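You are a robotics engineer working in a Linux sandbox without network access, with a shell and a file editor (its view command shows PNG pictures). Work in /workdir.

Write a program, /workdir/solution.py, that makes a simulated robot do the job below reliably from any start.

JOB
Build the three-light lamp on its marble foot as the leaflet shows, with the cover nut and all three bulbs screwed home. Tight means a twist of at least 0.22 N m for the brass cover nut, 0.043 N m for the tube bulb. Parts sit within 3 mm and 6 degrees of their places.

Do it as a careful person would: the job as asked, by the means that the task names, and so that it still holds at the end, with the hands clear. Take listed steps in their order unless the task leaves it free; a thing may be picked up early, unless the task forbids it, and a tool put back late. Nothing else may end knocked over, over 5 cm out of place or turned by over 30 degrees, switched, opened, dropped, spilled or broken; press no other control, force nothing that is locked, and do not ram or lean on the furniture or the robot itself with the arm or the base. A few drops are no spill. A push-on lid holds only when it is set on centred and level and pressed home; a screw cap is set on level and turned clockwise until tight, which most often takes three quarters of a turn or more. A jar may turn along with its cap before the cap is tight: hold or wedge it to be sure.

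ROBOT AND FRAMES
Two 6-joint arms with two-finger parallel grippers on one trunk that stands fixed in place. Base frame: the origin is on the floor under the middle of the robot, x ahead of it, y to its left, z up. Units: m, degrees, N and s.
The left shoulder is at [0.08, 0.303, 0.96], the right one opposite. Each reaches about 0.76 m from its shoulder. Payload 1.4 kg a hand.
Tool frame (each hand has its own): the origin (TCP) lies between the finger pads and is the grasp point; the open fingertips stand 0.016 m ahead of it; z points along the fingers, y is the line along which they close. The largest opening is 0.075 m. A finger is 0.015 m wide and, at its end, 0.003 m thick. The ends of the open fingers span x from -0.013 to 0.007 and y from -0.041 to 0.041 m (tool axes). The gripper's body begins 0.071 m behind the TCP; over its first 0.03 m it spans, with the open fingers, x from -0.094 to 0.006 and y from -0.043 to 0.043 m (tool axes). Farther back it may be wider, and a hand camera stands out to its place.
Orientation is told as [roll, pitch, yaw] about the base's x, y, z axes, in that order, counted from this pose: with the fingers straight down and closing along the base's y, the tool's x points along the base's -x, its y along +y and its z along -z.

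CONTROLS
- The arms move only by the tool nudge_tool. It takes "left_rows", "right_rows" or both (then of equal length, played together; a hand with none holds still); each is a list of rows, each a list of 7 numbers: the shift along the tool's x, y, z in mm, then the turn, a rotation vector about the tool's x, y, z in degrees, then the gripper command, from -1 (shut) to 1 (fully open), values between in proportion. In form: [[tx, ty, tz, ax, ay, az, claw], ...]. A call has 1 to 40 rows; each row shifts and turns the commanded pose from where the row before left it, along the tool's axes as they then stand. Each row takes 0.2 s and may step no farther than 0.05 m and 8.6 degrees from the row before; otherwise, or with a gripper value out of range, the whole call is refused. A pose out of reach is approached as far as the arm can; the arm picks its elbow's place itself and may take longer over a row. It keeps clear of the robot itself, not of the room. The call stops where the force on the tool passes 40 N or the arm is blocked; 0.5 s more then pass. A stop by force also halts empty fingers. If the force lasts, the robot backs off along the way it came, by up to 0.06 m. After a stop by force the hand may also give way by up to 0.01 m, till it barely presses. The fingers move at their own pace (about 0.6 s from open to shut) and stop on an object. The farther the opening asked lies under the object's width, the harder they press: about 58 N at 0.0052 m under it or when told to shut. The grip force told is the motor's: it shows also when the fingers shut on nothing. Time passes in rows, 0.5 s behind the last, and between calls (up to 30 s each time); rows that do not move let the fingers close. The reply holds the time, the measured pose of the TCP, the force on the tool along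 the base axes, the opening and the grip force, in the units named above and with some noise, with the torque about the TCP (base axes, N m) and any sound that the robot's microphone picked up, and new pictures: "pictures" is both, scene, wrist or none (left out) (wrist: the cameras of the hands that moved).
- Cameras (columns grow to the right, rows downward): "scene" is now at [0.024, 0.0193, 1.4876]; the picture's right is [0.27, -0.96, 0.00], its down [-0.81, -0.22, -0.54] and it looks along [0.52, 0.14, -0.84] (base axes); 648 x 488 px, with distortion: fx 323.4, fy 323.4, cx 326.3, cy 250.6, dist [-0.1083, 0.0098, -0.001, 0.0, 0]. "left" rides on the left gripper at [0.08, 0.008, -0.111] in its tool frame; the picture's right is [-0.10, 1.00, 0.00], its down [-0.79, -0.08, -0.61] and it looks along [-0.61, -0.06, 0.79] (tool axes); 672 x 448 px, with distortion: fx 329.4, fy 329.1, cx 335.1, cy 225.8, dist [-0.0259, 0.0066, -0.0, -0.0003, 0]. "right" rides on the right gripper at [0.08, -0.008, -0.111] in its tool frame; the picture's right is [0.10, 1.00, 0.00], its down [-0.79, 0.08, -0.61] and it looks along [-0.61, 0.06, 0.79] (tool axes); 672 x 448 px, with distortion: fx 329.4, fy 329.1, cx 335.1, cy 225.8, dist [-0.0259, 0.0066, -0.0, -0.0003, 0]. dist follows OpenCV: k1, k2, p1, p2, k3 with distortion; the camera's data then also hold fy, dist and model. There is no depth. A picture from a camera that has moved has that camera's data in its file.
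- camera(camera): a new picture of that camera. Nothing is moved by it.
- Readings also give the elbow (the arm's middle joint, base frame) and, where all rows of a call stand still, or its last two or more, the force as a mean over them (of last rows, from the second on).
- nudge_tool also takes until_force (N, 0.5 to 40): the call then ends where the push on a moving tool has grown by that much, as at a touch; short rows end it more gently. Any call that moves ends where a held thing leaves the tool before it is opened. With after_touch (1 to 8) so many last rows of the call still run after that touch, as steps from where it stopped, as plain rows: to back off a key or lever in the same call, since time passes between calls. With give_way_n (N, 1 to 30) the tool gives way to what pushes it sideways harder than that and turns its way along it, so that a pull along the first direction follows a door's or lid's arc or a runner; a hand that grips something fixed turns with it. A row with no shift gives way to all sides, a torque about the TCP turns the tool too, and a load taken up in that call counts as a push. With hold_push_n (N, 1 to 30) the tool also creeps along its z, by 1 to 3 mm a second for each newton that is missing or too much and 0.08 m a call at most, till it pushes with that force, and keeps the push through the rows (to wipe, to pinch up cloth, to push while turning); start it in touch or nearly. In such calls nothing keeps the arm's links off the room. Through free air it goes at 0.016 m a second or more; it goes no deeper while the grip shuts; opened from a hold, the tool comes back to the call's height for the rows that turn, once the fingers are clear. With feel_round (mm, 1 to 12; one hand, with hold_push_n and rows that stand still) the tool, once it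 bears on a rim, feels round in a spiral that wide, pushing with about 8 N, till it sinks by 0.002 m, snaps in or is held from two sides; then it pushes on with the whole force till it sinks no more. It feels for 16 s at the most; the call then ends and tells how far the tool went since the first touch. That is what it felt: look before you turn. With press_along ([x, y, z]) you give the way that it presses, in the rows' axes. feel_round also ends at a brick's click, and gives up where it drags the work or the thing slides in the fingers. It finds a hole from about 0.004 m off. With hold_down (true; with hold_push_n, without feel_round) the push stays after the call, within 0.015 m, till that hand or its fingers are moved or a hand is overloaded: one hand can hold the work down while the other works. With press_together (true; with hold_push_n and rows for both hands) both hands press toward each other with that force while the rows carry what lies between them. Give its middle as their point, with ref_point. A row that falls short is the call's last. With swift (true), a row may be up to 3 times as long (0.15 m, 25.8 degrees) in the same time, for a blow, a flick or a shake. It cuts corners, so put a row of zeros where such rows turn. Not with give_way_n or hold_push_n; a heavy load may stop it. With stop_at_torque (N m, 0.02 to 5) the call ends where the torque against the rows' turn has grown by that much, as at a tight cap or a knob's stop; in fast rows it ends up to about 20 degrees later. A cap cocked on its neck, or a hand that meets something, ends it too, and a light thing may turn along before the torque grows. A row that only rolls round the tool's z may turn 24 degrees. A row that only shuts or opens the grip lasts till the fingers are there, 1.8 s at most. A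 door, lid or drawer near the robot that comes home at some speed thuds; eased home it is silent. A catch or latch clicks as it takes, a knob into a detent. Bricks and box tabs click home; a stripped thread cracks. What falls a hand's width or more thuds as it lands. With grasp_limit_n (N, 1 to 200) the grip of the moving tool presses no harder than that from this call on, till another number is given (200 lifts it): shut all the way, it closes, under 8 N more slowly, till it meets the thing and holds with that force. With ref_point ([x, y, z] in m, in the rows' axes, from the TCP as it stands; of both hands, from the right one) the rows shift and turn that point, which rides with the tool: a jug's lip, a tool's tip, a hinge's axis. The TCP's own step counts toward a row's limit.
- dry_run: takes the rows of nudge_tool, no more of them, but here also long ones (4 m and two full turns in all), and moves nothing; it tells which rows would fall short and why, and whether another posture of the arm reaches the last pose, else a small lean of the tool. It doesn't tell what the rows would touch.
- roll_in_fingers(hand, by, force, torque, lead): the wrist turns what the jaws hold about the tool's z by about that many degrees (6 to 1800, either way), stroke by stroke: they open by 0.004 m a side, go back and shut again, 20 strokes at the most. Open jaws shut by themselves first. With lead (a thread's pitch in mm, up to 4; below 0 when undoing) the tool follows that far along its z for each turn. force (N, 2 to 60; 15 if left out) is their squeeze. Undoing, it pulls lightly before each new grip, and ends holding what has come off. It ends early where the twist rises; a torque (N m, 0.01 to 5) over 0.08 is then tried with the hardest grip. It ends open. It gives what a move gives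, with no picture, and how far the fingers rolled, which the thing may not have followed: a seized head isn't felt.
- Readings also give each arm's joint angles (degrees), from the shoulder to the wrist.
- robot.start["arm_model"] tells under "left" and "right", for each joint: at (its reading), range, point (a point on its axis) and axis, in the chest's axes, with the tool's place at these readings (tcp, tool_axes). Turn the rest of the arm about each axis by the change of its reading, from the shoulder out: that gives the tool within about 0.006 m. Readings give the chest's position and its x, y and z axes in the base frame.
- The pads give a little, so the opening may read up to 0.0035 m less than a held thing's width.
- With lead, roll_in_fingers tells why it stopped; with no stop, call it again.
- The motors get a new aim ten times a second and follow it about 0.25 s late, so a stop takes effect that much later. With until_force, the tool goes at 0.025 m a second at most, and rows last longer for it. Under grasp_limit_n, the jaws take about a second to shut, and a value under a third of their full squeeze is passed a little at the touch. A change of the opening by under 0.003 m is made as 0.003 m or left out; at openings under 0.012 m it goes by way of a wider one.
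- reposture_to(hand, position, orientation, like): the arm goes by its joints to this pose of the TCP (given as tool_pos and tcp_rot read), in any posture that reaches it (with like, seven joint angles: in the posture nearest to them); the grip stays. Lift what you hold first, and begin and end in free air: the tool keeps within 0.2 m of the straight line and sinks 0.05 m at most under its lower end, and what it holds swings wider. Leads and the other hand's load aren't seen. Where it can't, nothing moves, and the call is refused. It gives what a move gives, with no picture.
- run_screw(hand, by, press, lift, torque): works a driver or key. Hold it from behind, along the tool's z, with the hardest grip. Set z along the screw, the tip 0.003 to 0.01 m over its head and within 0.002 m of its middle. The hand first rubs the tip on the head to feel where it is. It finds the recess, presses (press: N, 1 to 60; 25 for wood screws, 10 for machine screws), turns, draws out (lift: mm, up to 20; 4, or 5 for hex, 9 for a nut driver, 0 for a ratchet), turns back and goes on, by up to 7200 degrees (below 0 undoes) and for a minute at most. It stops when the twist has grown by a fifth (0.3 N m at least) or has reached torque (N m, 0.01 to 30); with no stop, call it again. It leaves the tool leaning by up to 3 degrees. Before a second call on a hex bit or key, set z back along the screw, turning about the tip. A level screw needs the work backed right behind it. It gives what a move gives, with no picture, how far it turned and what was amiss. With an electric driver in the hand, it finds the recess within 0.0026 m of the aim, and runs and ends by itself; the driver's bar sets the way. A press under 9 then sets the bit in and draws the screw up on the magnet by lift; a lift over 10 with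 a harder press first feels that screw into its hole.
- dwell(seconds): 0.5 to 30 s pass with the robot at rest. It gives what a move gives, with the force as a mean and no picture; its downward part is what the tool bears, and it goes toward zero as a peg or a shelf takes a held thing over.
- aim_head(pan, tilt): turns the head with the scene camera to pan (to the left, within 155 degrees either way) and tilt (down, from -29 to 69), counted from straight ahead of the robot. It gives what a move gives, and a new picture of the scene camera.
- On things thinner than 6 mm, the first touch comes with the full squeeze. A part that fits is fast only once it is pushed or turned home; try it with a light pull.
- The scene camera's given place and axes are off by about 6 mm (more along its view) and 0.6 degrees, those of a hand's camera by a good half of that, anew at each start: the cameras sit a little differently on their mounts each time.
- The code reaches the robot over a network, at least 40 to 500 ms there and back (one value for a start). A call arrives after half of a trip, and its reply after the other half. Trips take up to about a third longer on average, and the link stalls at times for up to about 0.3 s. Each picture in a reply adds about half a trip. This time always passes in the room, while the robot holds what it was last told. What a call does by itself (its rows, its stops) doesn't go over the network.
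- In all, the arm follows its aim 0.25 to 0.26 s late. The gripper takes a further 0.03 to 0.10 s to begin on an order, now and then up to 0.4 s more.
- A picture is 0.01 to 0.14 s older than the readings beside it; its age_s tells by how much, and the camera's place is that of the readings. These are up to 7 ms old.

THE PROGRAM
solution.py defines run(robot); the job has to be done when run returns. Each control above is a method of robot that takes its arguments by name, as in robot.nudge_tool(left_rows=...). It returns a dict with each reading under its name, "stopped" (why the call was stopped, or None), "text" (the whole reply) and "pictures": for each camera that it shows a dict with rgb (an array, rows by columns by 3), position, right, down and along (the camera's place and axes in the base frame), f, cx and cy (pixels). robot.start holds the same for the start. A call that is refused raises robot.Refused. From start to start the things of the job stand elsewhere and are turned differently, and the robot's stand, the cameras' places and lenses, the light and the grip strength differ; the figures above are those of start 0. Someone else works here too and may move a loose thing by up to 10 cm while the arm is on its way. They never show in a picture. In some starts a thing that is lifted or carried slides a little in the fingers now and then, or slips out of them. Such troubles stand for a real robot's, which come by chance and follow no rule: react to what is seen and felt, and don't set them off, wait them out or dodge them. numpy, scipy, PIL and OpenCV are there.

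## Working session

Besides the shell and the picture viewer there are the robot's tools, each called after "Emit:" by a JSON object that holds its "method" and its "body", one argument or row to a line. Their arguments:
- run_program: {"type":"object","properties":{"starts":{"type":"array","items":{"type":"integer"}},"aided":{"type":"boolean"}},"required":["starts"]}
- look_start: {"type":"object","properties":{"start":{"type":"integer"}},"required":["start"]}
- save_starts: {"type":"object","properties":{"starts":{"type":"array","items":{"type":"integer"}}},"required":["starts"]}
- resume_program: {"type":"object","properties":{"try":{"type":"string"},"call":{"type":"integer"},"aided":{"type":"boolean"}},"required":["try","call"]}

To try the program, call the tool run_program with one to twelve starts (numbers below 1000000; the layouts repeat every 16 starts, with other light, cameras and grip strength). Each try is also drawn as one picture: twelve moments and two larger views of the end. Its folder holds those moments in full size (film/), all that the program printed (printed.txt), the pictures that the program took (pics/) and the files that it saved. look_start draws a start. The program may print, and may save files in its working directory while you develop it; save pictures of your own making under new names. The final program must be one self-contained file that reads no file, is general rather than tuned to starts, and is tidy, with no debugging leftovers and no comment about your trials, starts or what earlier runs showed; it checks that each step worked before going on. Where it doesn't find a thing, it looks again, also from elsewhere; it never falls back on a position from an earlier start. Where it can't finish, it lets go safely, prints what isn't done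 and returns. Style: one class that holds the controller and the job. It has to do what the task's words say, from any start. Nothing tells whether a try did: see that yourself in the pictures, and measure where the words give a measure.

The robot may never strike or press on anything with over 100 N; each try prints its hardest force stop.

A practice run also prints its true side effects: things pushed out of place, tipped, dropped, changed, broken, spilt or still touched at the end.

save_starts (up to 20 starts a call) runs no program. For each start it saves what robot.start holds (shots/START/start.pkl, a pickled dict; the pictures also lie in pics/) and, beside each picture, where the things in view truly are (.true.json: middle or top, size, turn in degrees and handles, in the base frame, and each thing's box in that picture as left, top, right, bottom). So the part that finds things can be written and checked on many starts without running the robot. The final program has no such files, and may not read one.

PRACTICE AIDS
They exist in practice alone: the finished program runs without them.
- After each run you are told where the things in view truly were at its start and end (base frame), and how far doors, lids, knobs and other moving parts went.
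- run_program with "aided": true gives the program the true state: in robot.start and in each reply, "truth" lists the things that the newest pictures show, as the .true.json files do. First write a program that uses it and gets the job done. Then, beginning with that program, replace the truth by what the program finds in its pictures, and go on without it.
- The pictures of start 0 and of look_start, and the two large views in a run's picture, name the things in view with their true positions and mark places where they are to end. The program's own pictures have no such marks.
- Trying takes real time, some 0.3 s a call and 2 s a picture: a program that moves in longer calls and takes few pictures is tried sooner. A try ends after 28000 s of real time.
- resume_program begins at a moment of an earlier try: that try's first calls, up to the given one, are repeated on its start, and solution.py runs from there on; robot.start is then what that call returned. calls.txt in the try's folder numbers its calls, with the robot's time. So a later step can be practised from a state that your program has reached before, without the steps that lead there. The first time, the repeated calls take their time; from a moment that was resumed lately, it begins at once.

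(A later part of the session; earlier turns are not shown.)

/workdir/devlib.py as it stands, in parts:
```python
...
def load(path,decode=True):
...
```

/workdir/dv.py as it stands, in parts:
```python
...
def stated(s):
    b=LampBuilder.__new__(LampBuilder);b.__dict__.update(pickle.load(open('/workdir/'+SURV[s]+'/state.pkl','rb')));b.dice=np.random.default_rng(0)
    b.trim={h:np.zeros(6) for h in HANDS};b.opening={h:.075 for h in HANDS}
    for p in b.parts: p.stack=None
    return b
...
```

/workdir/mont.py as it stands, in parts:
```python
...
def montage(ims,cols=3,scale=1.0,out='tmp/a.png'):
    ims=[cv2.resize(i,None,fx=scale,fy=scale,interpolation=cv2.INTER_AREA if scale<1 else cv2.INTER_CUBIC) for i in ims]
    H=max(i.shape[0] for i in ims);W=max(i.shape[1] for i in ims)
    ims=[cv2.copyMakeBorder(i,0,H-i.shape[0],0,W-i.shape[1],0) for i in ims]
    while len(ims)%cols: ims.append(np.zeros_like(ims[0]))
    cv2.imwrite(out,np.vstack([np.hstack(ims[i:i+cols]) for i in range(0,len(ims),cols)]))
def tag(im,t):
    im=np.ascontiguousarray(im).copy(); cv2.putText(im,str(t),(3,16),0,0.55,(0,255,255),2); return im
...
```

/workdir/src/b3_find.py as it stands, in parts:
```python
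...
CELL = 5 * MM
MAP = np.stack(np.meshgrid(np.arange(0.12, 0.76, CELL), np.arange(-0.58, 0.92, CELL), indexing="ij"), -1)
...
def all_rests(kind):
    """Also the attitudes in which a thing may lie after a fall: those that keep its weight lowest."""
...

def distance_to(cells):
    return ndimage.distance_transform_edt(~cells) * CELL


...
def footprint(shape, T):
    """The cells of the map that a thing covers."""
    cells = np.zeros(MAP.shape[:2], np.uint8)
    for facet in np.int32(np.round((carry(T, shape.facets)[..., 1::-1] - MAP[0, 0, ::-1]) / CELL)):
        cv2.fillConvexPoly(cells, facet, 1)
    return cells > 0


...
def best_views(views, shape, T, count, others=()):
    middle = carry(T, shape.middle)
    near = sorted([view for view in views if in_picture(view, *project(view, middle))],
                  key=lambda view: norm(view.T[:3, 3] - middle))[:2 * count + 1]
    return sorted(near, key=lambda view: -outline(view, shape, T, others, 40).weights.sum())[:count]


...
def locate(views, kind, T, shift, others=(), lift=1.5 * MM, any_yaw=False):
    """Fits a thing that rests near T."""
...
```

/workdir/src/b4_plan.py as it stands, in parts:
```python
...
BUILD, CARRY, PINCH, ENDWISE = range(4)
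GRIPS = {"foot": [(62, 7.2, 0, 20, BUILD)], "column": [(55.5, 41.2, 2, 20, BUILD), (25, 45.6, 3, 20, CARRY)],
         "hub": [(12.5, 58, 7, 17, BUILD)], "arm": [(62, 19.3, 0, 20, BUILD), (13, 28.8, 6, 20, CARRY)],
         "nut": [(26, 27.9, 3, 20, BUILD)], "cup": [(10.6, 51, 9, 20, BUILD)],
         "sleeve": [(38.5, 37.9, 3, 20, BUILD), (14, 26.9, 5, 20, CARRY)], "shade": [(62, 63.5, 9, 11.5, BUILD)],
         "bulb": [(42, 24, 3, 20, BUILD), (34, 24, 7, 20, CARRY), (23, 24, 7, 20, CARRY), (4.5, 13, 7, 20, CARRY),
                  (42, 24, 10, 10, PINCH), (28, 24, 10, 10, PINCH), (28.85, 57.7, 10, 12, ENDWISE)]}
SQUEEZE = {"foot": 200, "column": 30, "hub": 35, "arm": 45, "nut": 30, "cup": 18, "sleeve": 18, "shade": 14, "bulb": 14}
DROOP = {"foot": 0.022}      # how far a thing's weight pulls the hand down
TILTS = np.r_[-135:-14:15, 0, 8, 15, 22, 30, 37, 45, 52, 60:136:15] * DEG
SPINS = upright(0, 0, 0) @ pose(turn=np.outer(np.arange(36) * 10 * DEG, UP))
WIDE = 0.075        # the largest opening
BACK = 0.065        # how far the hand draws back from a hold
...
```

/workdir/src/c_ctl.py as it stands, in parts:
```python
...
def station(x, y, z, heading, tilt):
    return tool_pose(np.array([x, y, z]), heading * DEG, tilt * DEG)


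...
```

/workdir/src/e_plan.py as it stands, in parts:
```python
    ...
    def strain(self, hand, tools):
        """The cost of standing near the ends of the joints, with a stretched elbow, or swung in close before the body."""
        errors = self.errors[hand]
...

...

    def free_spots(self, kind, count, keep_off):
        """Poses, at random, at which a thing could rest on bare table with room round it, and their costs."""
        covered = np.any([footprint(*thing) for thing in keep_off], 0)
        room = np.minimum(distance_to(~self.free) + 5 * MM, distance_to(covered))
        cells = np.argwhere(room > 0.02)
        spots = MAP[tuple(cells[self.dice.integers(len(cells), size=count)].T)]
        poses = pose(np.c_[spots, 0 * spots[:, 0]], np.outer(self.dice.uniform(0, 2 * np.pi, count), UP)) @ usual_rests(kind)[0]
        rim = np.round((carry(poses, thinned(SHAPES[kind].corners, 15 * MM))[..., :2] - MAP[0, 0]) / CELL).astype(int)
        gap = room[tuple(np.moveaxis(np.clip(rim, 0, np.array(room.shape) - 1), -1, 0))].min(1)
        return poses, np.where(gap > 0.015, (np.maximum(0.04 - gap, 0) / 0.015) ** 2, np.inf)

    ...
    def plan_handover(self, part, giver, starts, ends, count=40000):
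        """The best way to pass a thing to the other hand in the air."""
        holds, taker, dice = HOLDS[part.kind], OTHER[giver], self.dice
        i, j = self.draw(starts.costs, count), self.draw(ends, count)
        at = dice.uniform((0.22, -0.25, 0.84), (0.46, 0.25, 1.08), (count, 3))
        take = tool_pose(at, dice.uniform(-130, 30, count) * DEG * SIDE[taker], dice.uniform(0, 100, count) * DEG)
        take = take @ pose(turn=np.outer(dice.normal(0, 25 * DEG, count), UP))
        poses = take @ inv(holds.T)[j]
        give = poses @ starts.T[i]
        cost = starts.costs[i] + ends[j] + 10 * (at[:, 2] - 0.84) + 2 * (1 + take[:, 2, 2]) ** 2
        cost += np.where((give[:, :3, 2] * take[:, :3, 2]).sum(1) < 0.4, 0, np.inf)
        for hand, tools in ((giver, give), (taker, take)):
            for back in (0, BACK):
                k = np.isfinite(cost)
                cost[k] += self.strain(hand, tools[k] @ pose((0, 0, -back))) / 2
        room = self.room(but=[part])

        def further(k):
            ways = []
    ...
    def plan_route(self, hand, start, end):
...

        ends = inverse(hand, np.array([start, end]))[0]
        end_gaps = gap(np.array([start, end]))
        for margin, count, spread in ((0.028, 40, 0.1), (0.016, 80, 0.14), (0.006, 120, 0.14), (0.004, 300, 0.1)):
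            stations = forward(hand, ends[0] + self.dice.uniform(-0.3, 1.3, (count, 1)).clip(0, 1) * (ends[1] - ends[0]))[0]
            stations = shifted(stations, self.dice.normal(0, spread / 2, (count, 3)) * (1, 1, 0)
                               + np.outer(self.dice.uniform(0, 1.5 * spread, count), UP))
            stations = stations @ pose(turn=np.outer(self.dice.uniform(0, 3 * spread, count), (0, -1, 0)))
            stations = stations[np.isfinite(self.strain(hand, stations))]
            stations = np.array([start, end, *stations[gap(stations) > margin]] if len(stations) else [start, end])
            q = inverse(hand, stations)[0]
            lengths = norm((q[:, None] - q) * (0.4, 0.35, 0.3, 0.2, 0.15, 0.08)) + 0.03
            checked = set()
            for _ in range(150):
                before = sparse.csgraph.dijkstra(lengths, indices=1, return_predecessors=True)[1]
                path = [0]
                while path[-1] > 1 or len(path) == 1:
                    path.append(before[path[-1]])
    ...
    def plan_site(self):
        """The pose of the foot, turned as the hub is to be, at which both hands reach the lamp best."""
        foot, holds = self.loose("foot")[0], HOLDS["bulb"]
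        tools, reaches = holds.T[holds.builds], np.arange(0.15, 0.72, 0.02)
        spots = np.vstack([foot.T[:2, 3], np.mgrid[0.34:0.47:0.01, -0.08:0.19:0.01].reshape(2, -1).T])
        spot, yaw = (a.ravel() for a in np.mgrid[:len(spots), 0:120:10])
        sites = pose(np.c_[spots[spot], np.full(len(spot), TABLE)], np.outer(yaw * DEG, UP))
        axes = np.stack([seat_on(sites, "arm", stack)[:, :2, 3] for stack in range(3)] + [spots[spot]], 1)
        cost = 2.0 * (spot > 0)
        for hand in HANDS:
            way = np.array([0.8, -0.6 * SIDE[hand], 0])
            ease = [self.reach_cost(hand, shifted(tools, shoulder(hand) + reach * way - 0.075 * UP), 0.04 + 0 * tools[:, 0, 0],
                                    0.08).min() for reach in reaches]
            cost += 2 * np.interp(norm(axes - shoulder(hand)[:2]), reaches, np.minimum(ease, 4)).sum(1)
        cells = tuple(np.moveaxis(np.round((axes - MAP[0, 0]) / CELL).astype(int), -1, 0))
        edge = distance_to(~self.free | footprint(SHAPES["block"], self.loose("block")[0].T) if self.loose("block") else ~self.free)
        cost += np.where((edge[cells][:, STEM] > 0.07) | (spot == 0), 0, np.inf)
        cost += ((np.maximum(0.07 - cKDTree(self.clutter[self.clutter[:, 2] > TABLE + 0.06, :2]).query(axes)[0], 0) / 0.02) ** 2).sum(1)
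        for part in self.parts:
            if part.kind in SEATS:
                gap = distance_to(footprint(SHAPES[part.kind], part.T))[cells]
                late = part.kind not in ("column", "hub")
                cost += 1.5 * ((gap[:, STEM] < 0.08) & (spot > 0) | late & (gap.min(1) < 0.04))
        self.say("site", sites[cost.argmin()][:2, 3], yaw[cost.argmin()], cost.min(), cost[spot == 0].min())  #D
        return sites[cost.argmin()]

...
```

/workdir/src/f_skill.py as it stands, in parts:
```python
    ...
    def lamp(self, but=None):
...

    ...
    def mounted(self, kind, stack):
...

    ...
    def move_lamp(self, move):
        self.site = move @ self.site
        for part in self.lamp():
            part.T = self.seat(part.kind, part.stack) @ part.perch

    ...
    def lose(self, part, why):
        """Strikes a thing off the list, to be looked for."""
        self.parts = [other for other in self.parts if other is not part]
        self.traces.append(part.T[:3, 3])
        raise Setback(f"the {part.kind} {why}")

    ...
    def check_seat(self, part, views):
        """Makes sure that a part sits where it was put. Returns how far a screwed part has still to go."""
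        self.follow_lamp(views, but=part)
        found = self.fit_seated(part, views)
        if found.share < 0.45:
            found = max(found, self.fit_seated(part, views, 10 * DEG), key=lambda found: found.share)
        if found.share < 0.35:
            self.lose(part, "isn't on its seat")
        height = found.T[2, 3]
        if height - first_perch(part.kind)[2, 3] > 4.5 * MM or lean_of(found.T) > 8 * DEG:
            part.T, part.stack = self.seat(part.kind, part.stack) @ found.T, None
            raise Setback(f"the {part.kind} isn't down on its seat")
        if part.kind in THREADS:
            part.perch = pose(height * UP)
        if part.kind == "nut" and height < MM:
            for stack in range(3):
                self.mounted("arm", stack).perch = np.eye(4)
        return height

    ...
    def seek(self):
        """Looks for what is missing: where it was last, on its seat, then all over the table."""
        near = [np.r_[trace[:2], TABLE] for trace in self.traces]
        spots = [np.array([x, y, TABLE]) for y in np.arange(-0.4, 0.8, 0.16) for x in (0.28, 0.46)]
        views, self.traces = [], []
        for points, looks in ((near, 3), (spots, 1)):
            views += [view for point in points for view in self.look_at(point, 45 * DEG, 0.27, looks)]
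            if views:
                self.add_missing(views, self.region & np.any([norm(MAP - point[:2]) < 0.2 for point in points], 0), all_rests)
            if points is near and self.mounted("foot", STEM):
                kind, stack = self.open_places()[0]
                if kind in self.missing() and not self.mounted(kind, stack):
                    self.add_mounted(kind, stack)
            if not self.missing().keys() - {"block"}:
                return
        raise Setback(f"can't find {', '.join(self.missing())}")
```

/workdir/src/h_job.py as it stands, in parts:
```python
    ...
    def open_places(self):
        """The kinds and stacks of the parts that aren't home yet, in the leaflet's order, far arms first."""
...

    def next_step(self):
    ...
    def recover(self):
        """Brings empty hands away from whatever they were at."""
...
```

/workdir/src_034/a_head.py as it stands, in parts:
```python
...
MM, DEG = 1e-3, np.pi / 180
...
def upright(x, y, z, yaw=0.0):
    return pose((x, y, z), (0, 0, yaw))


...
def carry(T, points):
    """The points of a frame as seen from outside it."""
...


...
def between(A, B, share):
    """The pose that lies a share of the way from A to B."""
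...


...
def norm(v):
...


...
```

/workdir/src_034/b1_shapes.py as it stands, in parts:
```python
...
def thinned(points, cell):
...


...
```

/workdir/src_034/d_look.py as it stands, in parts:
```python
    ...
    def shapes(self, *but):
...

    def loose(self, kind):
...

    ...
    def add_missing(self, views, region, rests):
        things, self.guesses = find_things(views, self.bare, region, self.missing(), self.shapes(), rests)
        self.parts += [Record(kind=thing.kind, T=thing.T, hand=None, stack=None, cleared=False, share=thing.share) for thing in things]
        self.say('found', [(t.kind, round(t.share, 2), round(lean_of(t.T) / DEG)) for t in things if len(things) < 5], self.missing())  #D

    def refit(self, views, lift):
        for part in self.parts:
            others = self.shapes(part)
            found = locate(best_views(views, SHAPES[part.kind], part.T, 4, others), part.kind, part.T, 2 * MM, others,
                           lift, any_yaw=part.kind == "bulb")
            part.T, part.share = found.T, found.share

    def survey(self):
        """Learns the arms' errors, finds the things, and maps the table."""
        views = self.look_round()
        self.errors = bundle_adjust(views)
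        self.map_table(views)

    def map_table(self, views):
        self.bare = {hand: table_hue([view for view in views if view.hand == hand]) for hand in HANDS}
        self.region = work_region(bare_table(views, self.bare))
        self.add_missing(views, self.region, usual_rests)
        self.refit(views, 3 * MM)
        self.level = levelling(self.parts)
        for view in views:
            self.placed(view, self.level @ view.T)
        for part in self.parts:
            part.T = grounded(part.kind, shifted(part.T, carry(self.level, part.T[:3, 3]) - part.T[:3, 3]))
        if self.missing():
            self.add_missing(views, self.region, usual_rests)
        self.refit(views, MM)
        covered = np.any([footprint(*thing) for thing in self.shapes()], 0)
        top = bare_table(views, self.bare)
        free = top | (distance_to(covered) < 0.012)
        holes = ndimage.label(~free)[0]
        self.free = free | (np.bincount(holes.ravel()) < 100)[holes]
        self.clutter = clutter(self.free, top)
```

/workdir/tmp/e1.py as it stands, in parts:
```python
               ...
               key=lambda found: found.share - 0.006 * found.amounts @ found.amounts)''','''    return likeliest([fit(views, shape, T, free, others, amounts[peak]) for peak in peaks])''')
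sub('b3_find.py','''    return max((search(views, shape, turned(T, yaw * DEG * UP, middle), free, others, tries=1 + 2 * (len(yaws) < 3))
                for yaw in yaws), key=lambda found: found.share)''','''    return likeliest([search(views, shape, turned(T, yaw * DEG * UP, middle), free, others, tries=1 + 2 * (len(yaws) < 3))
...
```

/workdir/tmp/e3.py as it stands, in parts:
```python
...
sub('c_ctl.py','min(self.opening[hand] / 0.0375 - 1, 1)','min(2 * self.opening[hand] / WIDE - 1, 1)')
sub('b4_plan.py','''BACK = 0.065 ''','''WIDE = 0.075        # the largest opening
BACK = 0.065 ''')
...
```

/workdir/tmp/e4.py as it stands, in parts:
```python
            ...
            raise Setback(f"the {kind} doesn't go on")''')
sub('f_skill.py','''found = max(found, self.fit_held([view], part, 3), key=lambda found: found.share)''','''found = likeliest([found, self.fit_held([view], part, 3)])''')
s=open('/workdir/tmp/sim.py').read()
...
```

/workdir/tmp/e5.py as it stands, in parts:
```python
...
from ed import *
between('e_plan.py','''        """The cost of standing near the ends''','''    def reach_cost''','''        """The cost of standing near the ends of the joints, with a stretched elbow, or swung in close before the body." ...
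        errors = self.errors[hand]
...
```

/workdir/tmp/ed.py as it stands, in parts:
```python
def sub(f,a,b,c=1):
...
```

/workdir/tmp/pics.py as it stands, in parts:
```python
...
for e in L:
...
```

```bash
cd /workdir; ./lg 035_start34 11 204 | cut -c1-220 | grep -v ' view ' | head -70; for s in 33 35 37 54 39 40 59 46; do echo "--- $s"; grep -v -e '  fit' -e settle -e ' view ' runs/035_start$s/dev.txt | grep -B4 -A3 SETBACK | cut -c1-170; done
```

```text
11 found [] {'arm': 1}
11 found [('arm', 0.67, 0)] {}
11 site [0.4 0. ] 20 8.26 27.29
11 ===== foot 3 clock 48.5 real 130 cpu 21
11 leg column table right 4.83
13 rests column [-1.8  1.5  0. ]
15 rests column [ 1.1 -0.7  0.4]
17 gripped column right 15.0 [ 0.6  1.  -0.8] -0.6 28.7
22 set down [ 0.7  0.2 -0.7] [ 0.3 -0.1  0.1] [-0.7, -0.1, 0.1]
24 rests column [-0.6  0.1  0.4]
24 ===== foot 3 clock 105.9 real 229 cpu 24
24 leg nut table left 5.12
26 rests nut [ 0.6 -1.2 -1. ]
28 rests nut [ 1.2  0.5 -0.1]
30 gripped nut left 22.0 [0.5 1.  0.2] -1.0 28.9
35 set down [ 1.6  0.7 -1.4] [-0.  -0.3  0. ] [-0.6, -0.2, 0.2]
37 rests nut [ 0.2 -1.5 -1.4]
37 ===== foot 3 clock 143.8 real 306 cpu 27
37 leg hub table left 5.18
38 rests hub [ 0.3 -1.3 -0.8]
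40 rests hub [ 0.9  0.6 -0.1]
42 gripped hub left 15.0 [-0.   0.4 -0.7] -0.6 29.6
44   !! ['stopped in row 12 (left hand): the held thing left the tool; the commanded pose is now the measured one']
44 SETBACK the hub slipped out of the fingers
47 ===== foot 3 clock 169.6 real 355 cpu 29
50 found [] {'hub': 1}
66 found [] {'hub': 1}
66 SETBACK can't find hub
68 ===== foot 3 clock 278.1 real 530 cpu 46
68 leg bulb table left 13.58
69 rests bulb [ 0.5 -3.5  1.3]
71 rests bulb [ 0.8  0.8 -0.3]
73 gripped bulb left 90.0 [ 0.5 -0.9  0.3] -0.9 12.9
78 set down [2.4 0.1 1.4] [-0.1 -0.3 -0.1] [-1.8, -0.1, 2.8]
80 rests bulb [0.7 1.6 1.4]
80 ===== foot 3 clock 309.6 real 579 cpu 47
80 leg foot table left 1.02
81 rests foot [ 0.8 -1.7 -0.2]
84 rests foot [0.3 0.7 0.1]
86 gripped foot left 8.0 [ 0.1  0.5 -3.2] 0.5 50.2
92 set down [0.6 0.1 0.5] [-0.2 -0.4 -0.3] [-2.0, 2.5, 2.9]
94 rests foot [-1.7  0.4  1.1]
94 ===== column 3 clock 345.6 real 647 cpu 49
94 leg column direct right 0.01
96 rests column [-0.4  1.7 -1.1]
99 rests column [ 0.5 -1.2 -0.1]
101 gripped column right 22.0 [-0.8 -1.  -1.5] -0.9 28.9
102   !! ['stopped in row 7 (right hand): the held thing left the tool; the commanded pose is now the measured one']
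102 SETBACK the column slipped out of the fingers
105 ===== column 3 clock 371.3 real 683 cpu 50
108 found [('column', 0.75, 0)] {'hub': 1}
124 found [] {'hub': 1}
124 SETBACK can't find hub
126 ===== column 3 clock 469.3 real 804 cpu 67
126 leg column direct right 0.67
127 rests column [-0.3  0.6 -0.2]
129 rests column [-0.2 -0.9  0.7]
131 gripped column right 22.0 [ 0.5  1.3 -0.8] -0.9 28.2
132 ===== mount column 3 clock 482.3 real 828 cpu 68
137 lamp [-0.1  2.8  1.7] 0.0 0.96 1
137 sight right [ 0.3 -0.3  0.6] [ 0.5 -0.2  0.3] [0.3 2.1]
137 sight left [ 0.3  1.9 -0.2] [ 0.9  0.4 -0.6] [0.3 0.4]
137 miss [ -0.9  -3.2 106. ] True
140 lowered [ 0.9 -0.3 -3.7] [0.0, 0.2, -1.0]
141 lowered [-0.4  0.3 -5.2] [0.1, -0.9, 1.5]
144 lamp [-2.6  0.8  2. ] 0.0 0.84 1
144 seated [ 1.1  0.1 -1. ] 0.0 0.77 713
144 seated [ 0.   0.4 -1.3] 0.0 0.85 275
144 ===== hub 3 clock 507.1 real 890 cpu 69
146 lamp [ 3.1 -0.3 -1.6] 0.0 0.75 1
--- 33
448 rests bulb [ 0.2 -0.4  1.5]
450 rests bulb [-0.2  0.6 -0.1]
452 gripped bulb right -90.0 [ 0.6 -0.7 -0.6] -0.8 18.0
453   !! ['stopped in row 7 (right hand): the held thing left the tool; the commanded pose is now the measured one']
453 SETBACK the bulb slipped out of the fingers
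456 ===== bulb 0 clock 1205.4 real 2596 cpu 88
459 found [('bulb', 0.77, 90)] {}
459 ===== bulb 0 clock 1218.9 real 2615 cpu 90
--- 35
159 seated [ 0.7  0.5 -3.1] 3.0 0.56 384
159 ===== nut 3 clock 392.0 real 809 cpu 43
159 leg nut direct right 0.01
161 rests nut [ 4.4 -2.4  0.6]
161 SETBACK the nut isn't where it was
164 ===== nut 3 clock 408.3 real 831 cpu 44
167 found [('nut', 0.77, 0)] {}
167 ===== nut 3 clock 421.0 real 855 cpu 46
--
242 stroke 159.97 0 26.6 [-1.4 -0.1 -1.1] [-2.1, 0.8, 1.6] 6.0
243 opened [-1.1  0.8 -1. ]
244 back [1.9 1.  1.7]
244 lamp [-0.1  2.3  0.2] -0.83 0.32 16
244 SETBACK the foot isn't where it was
247 ===== foot 3 clock 640.7 real 1370 cpu 61
250 found [('foot', 0.75, 0)] {}
250 ===== foot 3 clock 658.9 real 1395 cpu 68
--- 37
496 hold moved bulb [-1.4  0.9  2.2] [-0.6 -0.6 -0.2]
497 hold moved bulb [ 0.1 -0.2 -0.5] [-0.4 -0.3 -0.2]
502 set down [ 1.1  1.2 -0.7] [ 0.3 -0.3  0.1] [-0.7, 0.6, 0.3]
504 rests bulb [ 5.6 -4.8 -0.3]
504 SETBACK the bulb isn't where it was
507 ===== bulb 2 clock 1313.8 real 2831 cpu 107
510 found [('bulb', 0.79, 90)] {}
510 ===== bulb 2 clock 1325.8 real 2846 cpu 109
--- 54
514 hold moved bulb [-1.9 -0.3  1.3] [-0.7 -0.6 -0.7]
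515 hold moved bulb [ 0.3 -0.1 -0.9] [ 0.3 -0.2  0.4]
518 set down [ 1.5  0.4 -1. ] [ 0.1 -0.4  0.1] [-0.5, 0.4, -0.2]
520 rests bulb [-3.5 -0.1 -0.3]
520 SETBACK the bulb isn't where it was
523 ===== bulb 1 clock 1291.9 real 2953 cpu 96
526 found [('bulb', 0.72, 90)] {}
526 ===== bulb 1 clock 1301.9 real 2967 cpu 98
--
641 seated [0.3 0.4 0.3] 0.0 0.73 618
641 ===== shade 1 clock 1570.0 real 3624 cpu 115
641 leg shade direct left 0.92
643 rests shade [-1.5  2.7  0.2]
643 SETBACK the shade isn't where it was
644 ===== shade 1 clock 1584.0 real 3640 cpu 115
647 found [('shade', 0.76, 0)] {}
647 ===== shade 1 clock 1597.2 real 3656 cpu 118
--- 39
435 seated [-0.1  0.1 -0.3] 0.0 0.78 276
437 ===== bulb 0 clock 1187.6 real 2477 cpu 76
437 leg bulb air right 11.37
439 rests bulb [-5.6 -1.5 -0.1]
439 SETBACK the bulb isn't where it was
442 ===== bulb 0 clock 1209.3 real 2506 cpu 82
445 found [('bulb', 0.8, 90)] {}
445 ===== bulb 0 clock 1223.2 real 2528 cpu 84
--
520 hold moved bulb [-0.8  0.5  1.9] [ 0.  -1.6 -0.5]
521 hold moved bulb [ 0.6  0.2 -0.3] [-0.2 -1.   0.1]
525 set down [ 1.3  0.6 -1.3] [ 0.1 -0.4 -0.2] [0.5, 0.3, 2.3]
527 rests bulb [-1.6  3.6 -0.2]
527 SETBACK the bulb isn't where it was
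530 ===== bulb 1 clock 1446.1 real 3076 cpu 97
533 found [('bulb', 0.78, 90)] {}
533 ===== bulb 1 clock 1458.6 real 3094 cpu 99
--- 40
168 seated [-0.4 -0.4 -3.3] 3.0 0.55 370
168 ===== nut 3 clock 409.6 real 863 cpu 42
168 leg nut direct left 0.01
170 rests nut [ 1.8 -0.2  0.2]
170 SETBACK the nut isn't where it was
173 ===== nut 3 clock 422.6 real 879 cpu 43
176 found [('nut', 0.77, 0)] {}
176 ===== nut 3 clock 433.3 real 898 cpu 44
--
698 gripped shade left 37.0 [-2.5  0.3  0.4] 1.3 10.1
699 hold moved shade [ 1.7  1.  -1.2] [-0.2  0.3  0.2]
699 ===== mount shade 2 clock 1591.7 real 3679 cpu 110
700   !! ['heard: thud', 'stopped in row 9 (left hand): the held thing left the tool; the commanded pose is now the measured one']
700 SETBACK the shade slipped out of the fingers
703 ===== shade 2 clock 1601.5 real 3694 cpu 111
706 found [('shade', 0.74, 0)] {}
706 ===== shade 2 clock 1615.5 real 3714 cpu 114
--- 59
478 hold moved bulb [-2.  -0.   2.1] [-0.9  1.1  0. ]
479 hold moved bulb [0.2 0.5 0.5] [-0.5 -0.5 -0.8]
484 set down [ 1.2 -0.1 -0.4] [ 0.1 -0.1 -0.2] [0.2, -0.4, 2.1]
486 rests bulb [-1.   0.3  0. ]
486 SETBACK the bulb isn't where it was
489 ===== bulb 0 clock 1190.2 real 2554 cpu 103
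492 found [('bulb', 0.71, 90)] {}
492 ===== bulb 0 clock 1200.2 real 2569 cpu 105
--
569 hold moved bulb [-0.3  0.2  0.8] [-0.1  0.3  0. ]
570 hold moved bulb [-0.7 -0.6 -0.2] [ 0.2  0.  -0.2]
574 set down [ 1.2  0.4 -0.5] [-0.  -0.3 -0. ] [-1.4, -0.6, 2.0]
576 rests bulb [-0.3 -4.9  1.1]
576 SETBACK the bulb isn't where it was
579 ===== bulb 1 clock 1406.0 real 3101 cpu 116
582 found [('bulb', 0.76, 90)] {}
582 ===== bulb 1 clock 1416.8 real 3114 cpu 118
--- 46
441 rests bulb [1.  1.9 1.7]
443 rests bulb [-0.5 -0.9  0.1]
445 gripped bulb right -90.0 [-0.1  1.2  0.7] -0.9 15.3
446   !! ['stopped in row 6 (right hand): the held thing left the tool; the commanded pose is now the measured one']
446 SETBACK the bulb slipped out of the fingers
449 ===== bulb 1 clock 1127.2 real 2369 cpu 90
452 found [('bulb', 0.75, 90)] {}
452 ===== bulb 1 clock 1137.3 real 2386 cpu 93
```

```bash
cd /workdir && python tmp/pics.py 035_start34 43,48,49,50 2; cp tmp/a.png tmp/b.png; cat > tmp/pm.py <<'E'
"""pictures from several runs: run:call,call ..."""
import sys;sys.path.insert(0,'/workdir')
import numpy as np,cv2
from devlib import load
from mont import montage,tag
ims=[];cols=int(sys.argv[1]);sc=float(sys.argv[2])
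for a in sys.argv[3:]:
    run,calls=a.split(':');calls=list(map(int,calls.split(',')))
    for e in load('/workdir/runs/'+run+'/log.pkl'):
        if e['n'] in calls:
            for c,p in e['r'].get('pictures',{}).items():
                ims.append(tag(cv2.resize(p['rgb'][::-1,::-1,::-1].copy(),None,fx=sc,fy=sc,interpolation=cv2.INTER_AREA),f"{run[-2:]} {e['n']} {c}"))
montage(ims,cols)
E
python tmp/pm.py 3 0.8 035_start37:497,504 035_start54:520 035_start39:439,527 035_start59:486,576 035_start35:244 035_start54:643
```

```text
(no output)
```

View /workdir/tmp/b.png

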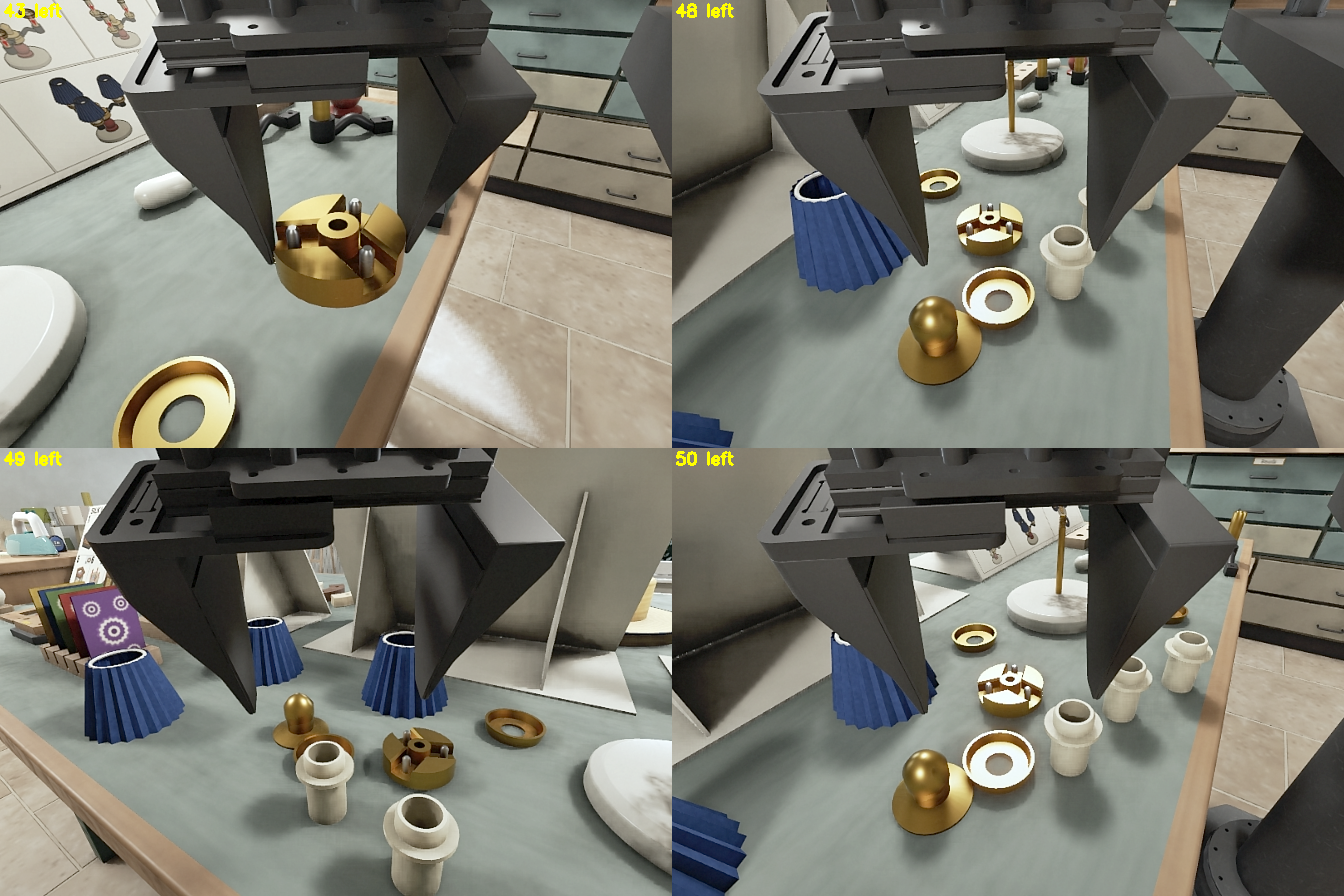

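View /workdir/tmp/a.png

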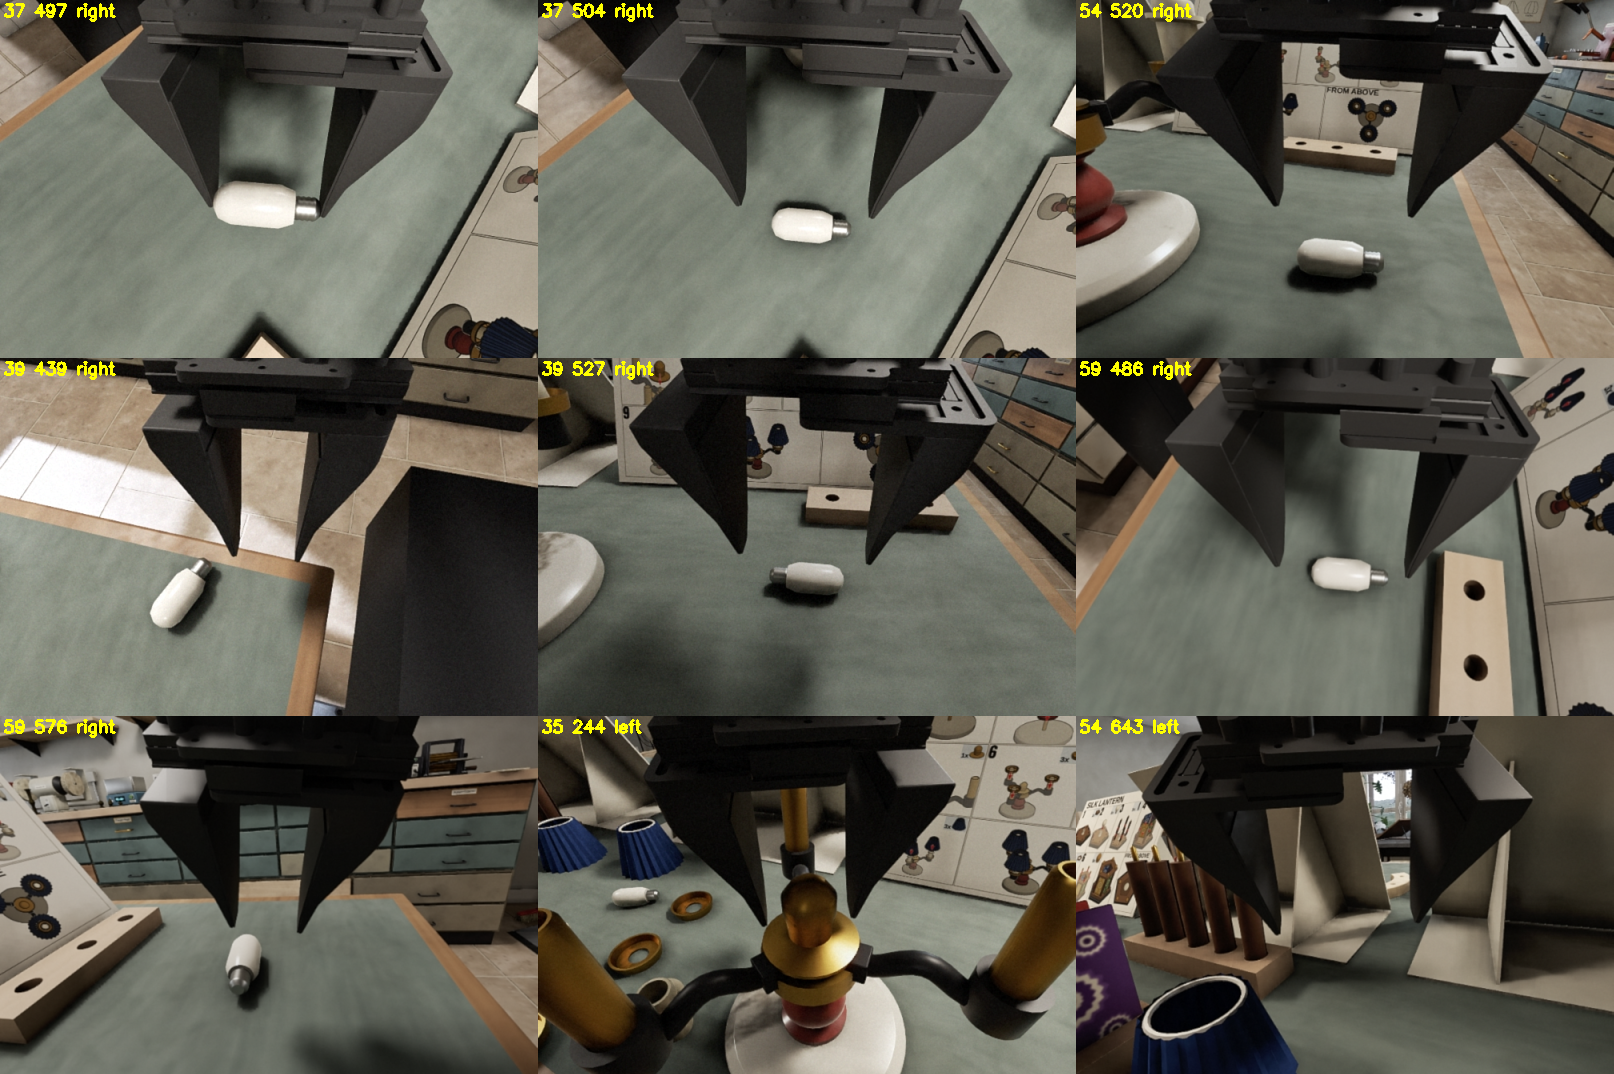

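```bash
cd /workdir && cat > tmp/f1.py <<'E'
"""planning from fallen attitudes"""
import sys;sys.path.insert(0,'/workdir/tmp')
from sim import *
class Done(Exception): pass
def state(n,kind):
    b=stated(n);b.__class__=Sim;b.robot=Replay;b.log=[];b.at={h:station(*SURVEY[h][-1]) for h in HANDS}
    b.site=b.plan_site()
    with contextlib.redirect_stdout(io.StringIO()):
        while b.open_places()[0][0]!=kind:
            try: b.next_step()
            except Setback: b.setbacks+=1;b.recover()
    b.setbacks=0
    return b
import copy
for kind in sys.argv[2:]:
  b0=state(int(sys.argv[1]),kind);rng=np.random.default_rng(1)
  for r,rest in enumerate(all_rests(kind)):
    out=[]
    for t in range(4):
        b=copy.deepcopy(b0);b.log=[]
        ps=b.loose(kind);p=ps[0];b.parts=[q for q in b.parts if not any(q is x for x in ps[1:])]
        room=np.minimum(distance_to(~b.free),distance_to(np.any([footprint(*th) for th in b.shapes(p)],0)))
        cells=np.argwhere((room>SHAPES[kind].radius+.005)&(MAP[...,0]<.55)&(MAP[...,1]>-.4)&(MAP[...,1]<.55));xy=MAP[tuple(cells[rng.integers(len(cells))])]
        p.T=upright(*xy,0,rng.uniform(0,6.28))@rest;k=0;fails=0
        with contextlib.redirect_stdout(io.StringIO()):
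            while p.stack is None and k<8:
                k+=1
                try: b.next_step()
                except Setback: b.setbacks+=1;b.recover();b.log.append('x')
        out.append(('OK ' if p.stack is not None else 'FAIL ')+'%.2f,%.2f '%tuple(xy)+' '.join(l.split(':')[-1] for l in b.log))
    print(kind,r,'lean',round(np.degrees(np.arccos(rest[2,2]))),'x up',round(rest[2,0],2),' | '.join(out),flush=True)
E
(timeout 560 python tmp/f1.py 4 column hub arm nut > tmp/s0.txt 2>&1 &  timeout 560 python tmp/f1.py 4 cup sleeve shade > tmp/s1.txt 2>&1; wait); cat tmp/s0.txt tmp/s1.txt; ./lg 035_start35 225 245 | grep -v -e opened -e back | cut -c1-150
```

```text
column 0 lean 0 x up 0.0 OK 0.46,-0.05 dR0 | OK 0.47,-0.06 dR0 | OK 0.51,0.03 dL0 | OK 0.53,-0.14 dR0
column 1 lean 94 x up -1.0 OK 0.41,0.42 aL6 dR0 | OK 0.51,0.07 aL9 dR0 | OK 0.34,-0.22 aR6 dL0 | OK 0.29,0.40 aL6 dR0
column 2 lean 180 x up -0.0 OK 0.51,-0.01 aL7 dR0 | OK 0.44,0.11 aR7 dL0 | OK 0.35,0.28 aL8 dR0 | OK 0.46,0.11 aL7 dR0
hub 0 lean 0 x up 0.0 OK 0.42,0.06 dL0 | OK 0.44,-0.19 dR0 | OK 0.50,-0.17 dR0 | OK 0.53,-0.05 dR0
hub 1 lean 180 x up -0.0 FAIL 0.37,-0.16 x x x x x x x x | FAIL 0.50,-0.11 x x x x x x x x | FAIL 0.32,-0.21 x x x x x x x x | FAIL 0.29,0.42 x x x x x x x x
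arm 0 lean 0 x up 0.0 OK 0.43,-0.19 dR0 | OK 0.43,-0.13 dR0 | OK 0.49,0.13 dL3 | OK 0.50,-0.09 dR3
arm 1 lean 96 x up 0.1 FAIL 0.39,-0.25 x x x x x x x x | FAIL 0.49,-0.14 x x x x x x x x | FAIL 0.36,-0.30 x x x x x x x x | FAIL 0.33,-0.28 x x x x x x x x
arm 2 lean 96 x up 0.1 FAIL 0.49,0.10 x x x x x x x x | FAIL 0.40,-0.22 x x x x x x x x | FAIL 0.36,-0.22 x x x x x x x x | FAIL 0.42,-0.13 x x x x x x x x
nut 0 lean 0 x up 0.0 OK 0.41,-0.25 dR0 | OK 0.42,-0.17 dR0 | OK 0.50,0.12 dL0 | OK 0.52,0.20 dL0
nut 1 lean 114 x up -0.91 FAIL 0.36,-0.28 x x x x x x x x | FAIL 0.50,-0.19 x x x x x x x x | FAIL 0.30,0.43 x x x x x x x x | FAIL 0.28,-0.20 x x x x x x x x
cup 0 lean 0 x up 0.0 OK 0.39,0.44 dL0 | OK 0.40,0.22 dL0 | OK 0.49,-0.05 dL5 | OK 0.53,-0.19 dR2
cup 1 lean 180 x up -0.0 FAIL 0.34,0.26 x x x x x x x x | FAIL 0.49,0.08 x x x x x x x x | FAIL 0.29,0.42 x x x x x x x x | FAIL 0.28,-0.18 x x x x x x x x
sleeve 0 lean 0 x up 0.0 OK 0.39,0.42 dL0 | OK 0.40,0.35 dL0 | OK 0.49,-0.10 dR4 | OK 0.52,0.19 dL0
sleeve 1 lean 82 x up -0.99 OK 0.34,0.37 tL6 dL0 | OK 0.49,0.03 aL14 dR0 | OK 0.29,-0.32 dR2 | OK 0.28,-0.25 aR7 dL0
sleeve 2 lean 180 x up -0.0 OK 0.48,0.22 aL10 dR0 | OK 0.35,0.23 aL9 dR0 | OK 0.30,-0.31 aR10 dL0 | OK 0.38,0.42 aL11 dR0
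shade 0 lean 0 x up 0.0 OK 0.39,0.16 dL2 | OK 0.40,0.46 dL2 | OK 0.46,0.15 dL2 | OK 0.49,0.13 dL2
shade 1 lean 106 x up -0.96 OK 0.35,0.30 tL12 dL2 | OK 0.46,0.26 tL9 dL2 | OK 0.32,-0.23 tR9 dR0 | OK 0.30,0.55 tL9 dL2
shade 2 lean 180 x up -0.0 FAIL 0.46,-0.18 x x x x x x x x | FAIL 0.36,0.44 x x x x x x x x | FAIL 0.32,0.41 x x x x x x x x | FAIL 0.39,0.31 x x x x x x x x
226 stroke 159.7 0 26.6 [-1.  -0.  -1.9] [-2.6, 2.0, 0.0] 0.0
228 lamp [-0.8 -0.9  0.8] -0.2 0.46 1
228 seated [-0.1  0.   2.5] 0.0 0.75 699
230 stroke 159.58 0 26.9 [-1.4  0.3  0.2] [-0.5, 0.7, -0.4] -1.0
232 lamp [0.4 0.2 0.9] 0.05 0.48 1
232 seated [-0.1  0.2  1.9] 0.0 0.74 689
234 stroke 159.77 0 26.9 [-1.3  0.8 -0.7] [-2.7, 2.4, 1.3] 1.0
236 lamp [-0.2  0.3  0.7] -0.05 0.52 1
236 seated [-0.9  0.1  1.6] 0.0 0.74 695
238 stroke 159.99 0 26.6 [-1.1  0.5 -1.7] [-1.7, 0.0, -0.5] 2.0
240 lamp [0.4 1.  0.4] -0.18 0.44 16
240 seated [-0.9 -0.3  1.1] 0.0 0.76 693
242 stroke 159.97 0 26.6 [-1.4 -0.1 -1.1] [-2.1, 0.8, 1.6] 6.0
244 lamp [-0.1  2.3  0.2] -0.83 0.32 16
244 SETBACK the foot isn't where it was
```

```bash
cd /workdir && cat > tmp/e6.py <<'E'
import sys;sys.path.insert(0,'/workdir/tmp')
from ed import *
between('b4_plan.py','GRIPS = {','SQUEEZE =','''GRIPS = {"foot": [(62, 7.2, 0, 20, BUILD)],
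         "column": [(55.5, 41.2, 2, 20, BUILD), (25, 45.6, 3, 20, CARRY)],
         "hub": [(12.5, 58, 7, 17, BUILD), (4, 58, 7, 17, PINCH)],
         "arm": [(62, 19.3, 0, 20, BUILD), (13, 28.8, 6, 20, CARRY), (66, 19.3, 8, 20, PINCH), (38, 19.3, 7, 20, PINCH)],
         "nut": [(26, 27.9, 3, 20, BUILD), (1, 54, 5, 20, PINCH)],
         "cup": [(10.6, 51, 9, 20, BUILD), (5, 50, 11.5, 20, PINCH)],
         "sleeve": [(38.5, 37.9, 3, 20, BUILD), (14, 26.9, 5, 20, CARRY)],
         "shade": [(62, 63.5, 9, 11.5, BUILD)],
         "bulb": [(42, 24, 3, 20, BUILD), (34, 24, 7, 20, CARRY), (23, 24, 7, 20, CARRY), (4.5, 13, 7, 20, CARRY),
                  (42, 24, 10, 10, PINCH), (28, 24, 10, 10, PINCH), (28.85, 57.7, 10, 12, ENDWISE)]}
''')
sub('b4_plan.py','np.r_[-135:-14:15, 0, 8, 15, 22, 30, 37, 45, 52, 60:136:15]','np.r_[-165:-14:15, 0, 8, 15, 22, 30, 37, 45, 52, 60:181:15]')
# bare room
between('e_plan.py','''    def free_spots(self''','''        cells = np.argwhere(room > 0.02)''','''    def bare_room(self, things):
        """For each cell of the map, how far the table is bare round it."""
        covered = np.any([footprint(*thing) for thing in things], 0)
        return np.minimum(distance_to(~self.free) + 5 * MM, distance_to(covered))

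    def free_spots(self, kind, count, keep_off):
        """Poses, at random, at which a thing could rest on bare table with room round it, and their costs."""
        room = self.bare_room(keep_off)
''')
between('e_plan.py','''        rim = np.round((carry(poses''','''        return poses, np.where(gap > 0.015''','''        gap = room[cells_at(carry(poses, thinned(SHAPES[kind].corners, 15 * MM)))].min(1)
''')
sub('e_plan.py','''        cells = tuple(np.moveaxis(np.round((axes - MAP[0, 0]) / CELL).astype(int), -1, 0))
''','''        cells = cells_at(axes)
''')
sub('b3_find.py','''def distance_to(cells):''','''def cells_at(points):
    """The index, into the map, of the cells under these points."""
    cells = np.clip(np.round((points[..., :2] - MAP[0, 0]) / CELL).astype(int), 0, np.array(MAP.shape[:2]) - 1)
    return tuple(np.moveaxis(cells, -1, 0))


def distance_to(cells):''')
sub('e_plan.py','''"""The best way to pass a thing to the other hand in the air."""''','''"""The best way to pass a thing to the other hand in the air, low over bare table."""''')
sub('e_plan.py','at = dice.uniform((0.22, -0.25, 0.84), (0.46, 0.25, 1.08), (count, 3))','at = dice.uniform((0.24, -0.25, 0.84), (0.5, 0.25, 1.08), (count, 3))')
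sub('e_plan.py','''        cost += np.where((give[:, :3, 2]''','''        cost += (np.maximum(0.06 - self.bare_room(self.shapes(part))[cells_at(at)], 0) / 0.04) ** 2 + 3 * ~self.free[cells_at(at)]
        cost += np.where((give[:, :3, 2]''')
sub('e_plan.py','''            stations = stations[np.isfinite(self.strain(hand, stations))]
''','''            over_table = distance_to(~self.free)[cells_at(stations[:, :3, 3])] > (margin if load and margin > 0.01 else -1)
            stations = stations[np.isfinite(self.strain(hand, stations)) & over_table]
''')
# refit with striking off
between('d_look.py','''    def refit(self''','''    def survey(self''','''    def strike_off(self, part):
        self.parts = [other for other in self.parts if other is not part]

    def refit(self, views, region, lift=1.5 * MM):
        """Fits the things that rest in a region anew, and strikes off those that the views show to be gone."""
        for part in self.parts:
            if part.stack is None and not part.hand and region[cells_at(part.T[:3, 3])]:
                others = self.shapes(part)
                found = locate(best_views(views, SHAPES[part.kind], part.T, 4, others), part.kind, part.T, 2 * MM, others,
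                               lift, any_yaw=part.kind == "bulb")
                self.say("refit", part.kind, found.share, round(found.length), (found.T - part.T)[:3, 3] / MM)  #D
                if found.length > 150 and found.share > 0.4:
                    part.T = found.T
                elif found.length > 150:
                    self.strike_off(part)

''')
sub('d_look.py','self.refit(views, 3 * MM)','self.refit(views, self.region, 3 * MM)')
sub('d_look.py','self.refit(views, MM)','self.refit(views, self.region, MM)')
sub('d_look.py','''cleared=False, share=thing.share)''','''cleared=False)''')
sub('f_skill.py','''        self.parts = [other for other in self.parts if other is not part]
        self.traces''','''        self.strike_off(part)
        self.traces''')
sub('f_skill.py','''                self.add_missing(views, self.region & np.any([norm(MAP - point[:2]) < 0.2 for point in points], 0), all_rests)
''','''                distance = np.min([norm(MAP - point[:2]) for point in points], 0)
                self.refit(views, distance < 0.13)
                self.add_missing(views, self.region & (distance < 0.22), all_rests)
''')
# sag of the arms
sub('f_skill.py','''        self.site = move @ self.site
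        for part in self.lamp():
''','''        self.site, nut = move @ self.site, self.mounted("nut", STEM)
        for part in self.lamp():
            if nut and part.kind == "arm":      # the nut's last turn lifts the arms
                part.perch = between(np.eye(4), HANGING, 0 if nut.tight else np.clip(nut.perch[2, 3] / (1.3 * MM) - 0.5, 0, 1))
''')
sub('f_skill.py','''        if part.kind == "nut" and height < MM:
            for stack in range(3):
                self.mounted("arm", stack).perch = np.eye(4)
''','')
E
python tmp/e6.py; grep -n "def between" -A6 src/a_head.py
(timeout 560 python tmp/f1.py 4 hub arm nut > tmp/s0.txt 2>&1 &  timeout 560 python tmp/f1.py 4 cup column sleeve > tmp/s1.txt 2>&1; wait); cat tmp/s0.txt tmp/s1.txt
```

```text
64:def between(A, B, share):
65-    """The pose that lies a share of the way from A to B."""
66-    return shifted(turned(A, share * turn_between(A, B), A[:3, 3]), share * (B - A)[:3, 3])
67-
68-
69-def yaw_of(T):
70-    return np.arctan2(T[1, 0], T[0, 0])
hub 0 lean 0 x up 0.0 OK 0.45,-0.20 dR0 | OK 0.46,-0.04 dL0 | OK 0.51,0.16 dL0 | OK 0.53,0.01 dL0
hub 1 lean 180 x up -0.0 OK 0.38,0.09 aL11 dR0 | OK 0.51,0.26 aL12 dR0 | OK 0.32,0.13 aR10 dL0 | OK 0.29,0.42 aL12 dR0
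arm 0 lean 0 x up 0.0 OK 0.43,-0.19 dR0 | OK 0.43,-0.13 dR0 | OK 0.49,0.13 dL3 | OK 0.50,-0.09 dR3
arm 1 lean 96 x up 0.1 FAIL 0.39,-0.25 x x x x x x x x | FAIL 0.49,-0.14 x x x x x x x x | FAIL 0.36,-0.30 x x x x x x x x | FAIL 0.33,-0.28 x x x x x x x x
arm 2 lean 96 x up 0.1 OK 0.49,0.10 tR11 dR0 | FAIL 0.40,-0.22 x x x x x x x x | FAIL 0.36,-0.22 x x x x x x x x | FAIL 0.42,-0.13 x x x x x x x x
nut 0 lean 0 x up 0.0 OK 0.41,-0.25 dR0 | OK 0.42,-0.17 dR0 | OK 0.50,0.12 dL0 | OK 0.52,0.20 dL0
nut 1 lean 114 x up -0.91 OK 0.36,-0.28 aR7 dL0 | OK 0.50,-0.19 aR8 dL0 | OK 0.30,0.43 aL9 dR0 | OK 0.28,-0.20 aR9 dL0
cup 0 lean 0 x up 0.0 OK 0.39,0.44 dL0 | OK 0.40,0.22 dL0 | OK 0.49,-0.05 dL5 | OK 0.53,-0.19 dR2
cup 1 lean 180 x up -0.0 OK 0.34,0.26 aL12 dR1 | OK 0.49,0.08 aL12 dR0 | OK 0.29,0.42 aL9 dR0 | OK 0.28,-0.18 aR11 dL0
column 0 lean 0 x up 0.0 OK 0.48,-0.18 dR0 | OK 0.48,0.14 dL0 | OK 0.51,0.04 dL0 | OK 0.53,-0.15 dR0
column 1 lean 94 x up -1.0 OK 0.45,-0.10 aR7 dL0 | OK 0.51,0.08 aL12 dR0 | OK 0.35,-0.36 aR6 dL0 | OK 0.29,0.41 aL7 dR0
column 2 lean 180 x up -0.0 OK 0.51,-0.00 aR8 dL0 | OK 0.46,0.07 aR8 dL0 | OK 0.38,0.09 aR7 dL0 | OK 0.47,0.03 aR8 dL0
sleeve 0 lean 0 x up 0.0 OK 0.39,0.42 dL0 | OK 0.40,0.35 dL0 | OK 0.49,-0.10 dR4 | OK 0.52,0.19 dL0
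sleeve 1 lean 82 x up -0.99 OK 0.34,0.37 tL6 dL0 | OK 0.49,0.03 aL15 dR0 | OK 0.29,-0.32 dR2 | OK 0.28,-0.25 aR7 dL0
sleeve 2 lean 180 x up -0.0 OK 0.48,0.22 aL10 dR0 | OK 0.35,0.23 aR10 dL0 | OK 0.30,-0.31 aL11 dR0 | OK 0.38,0.42 aL10 dR0
```

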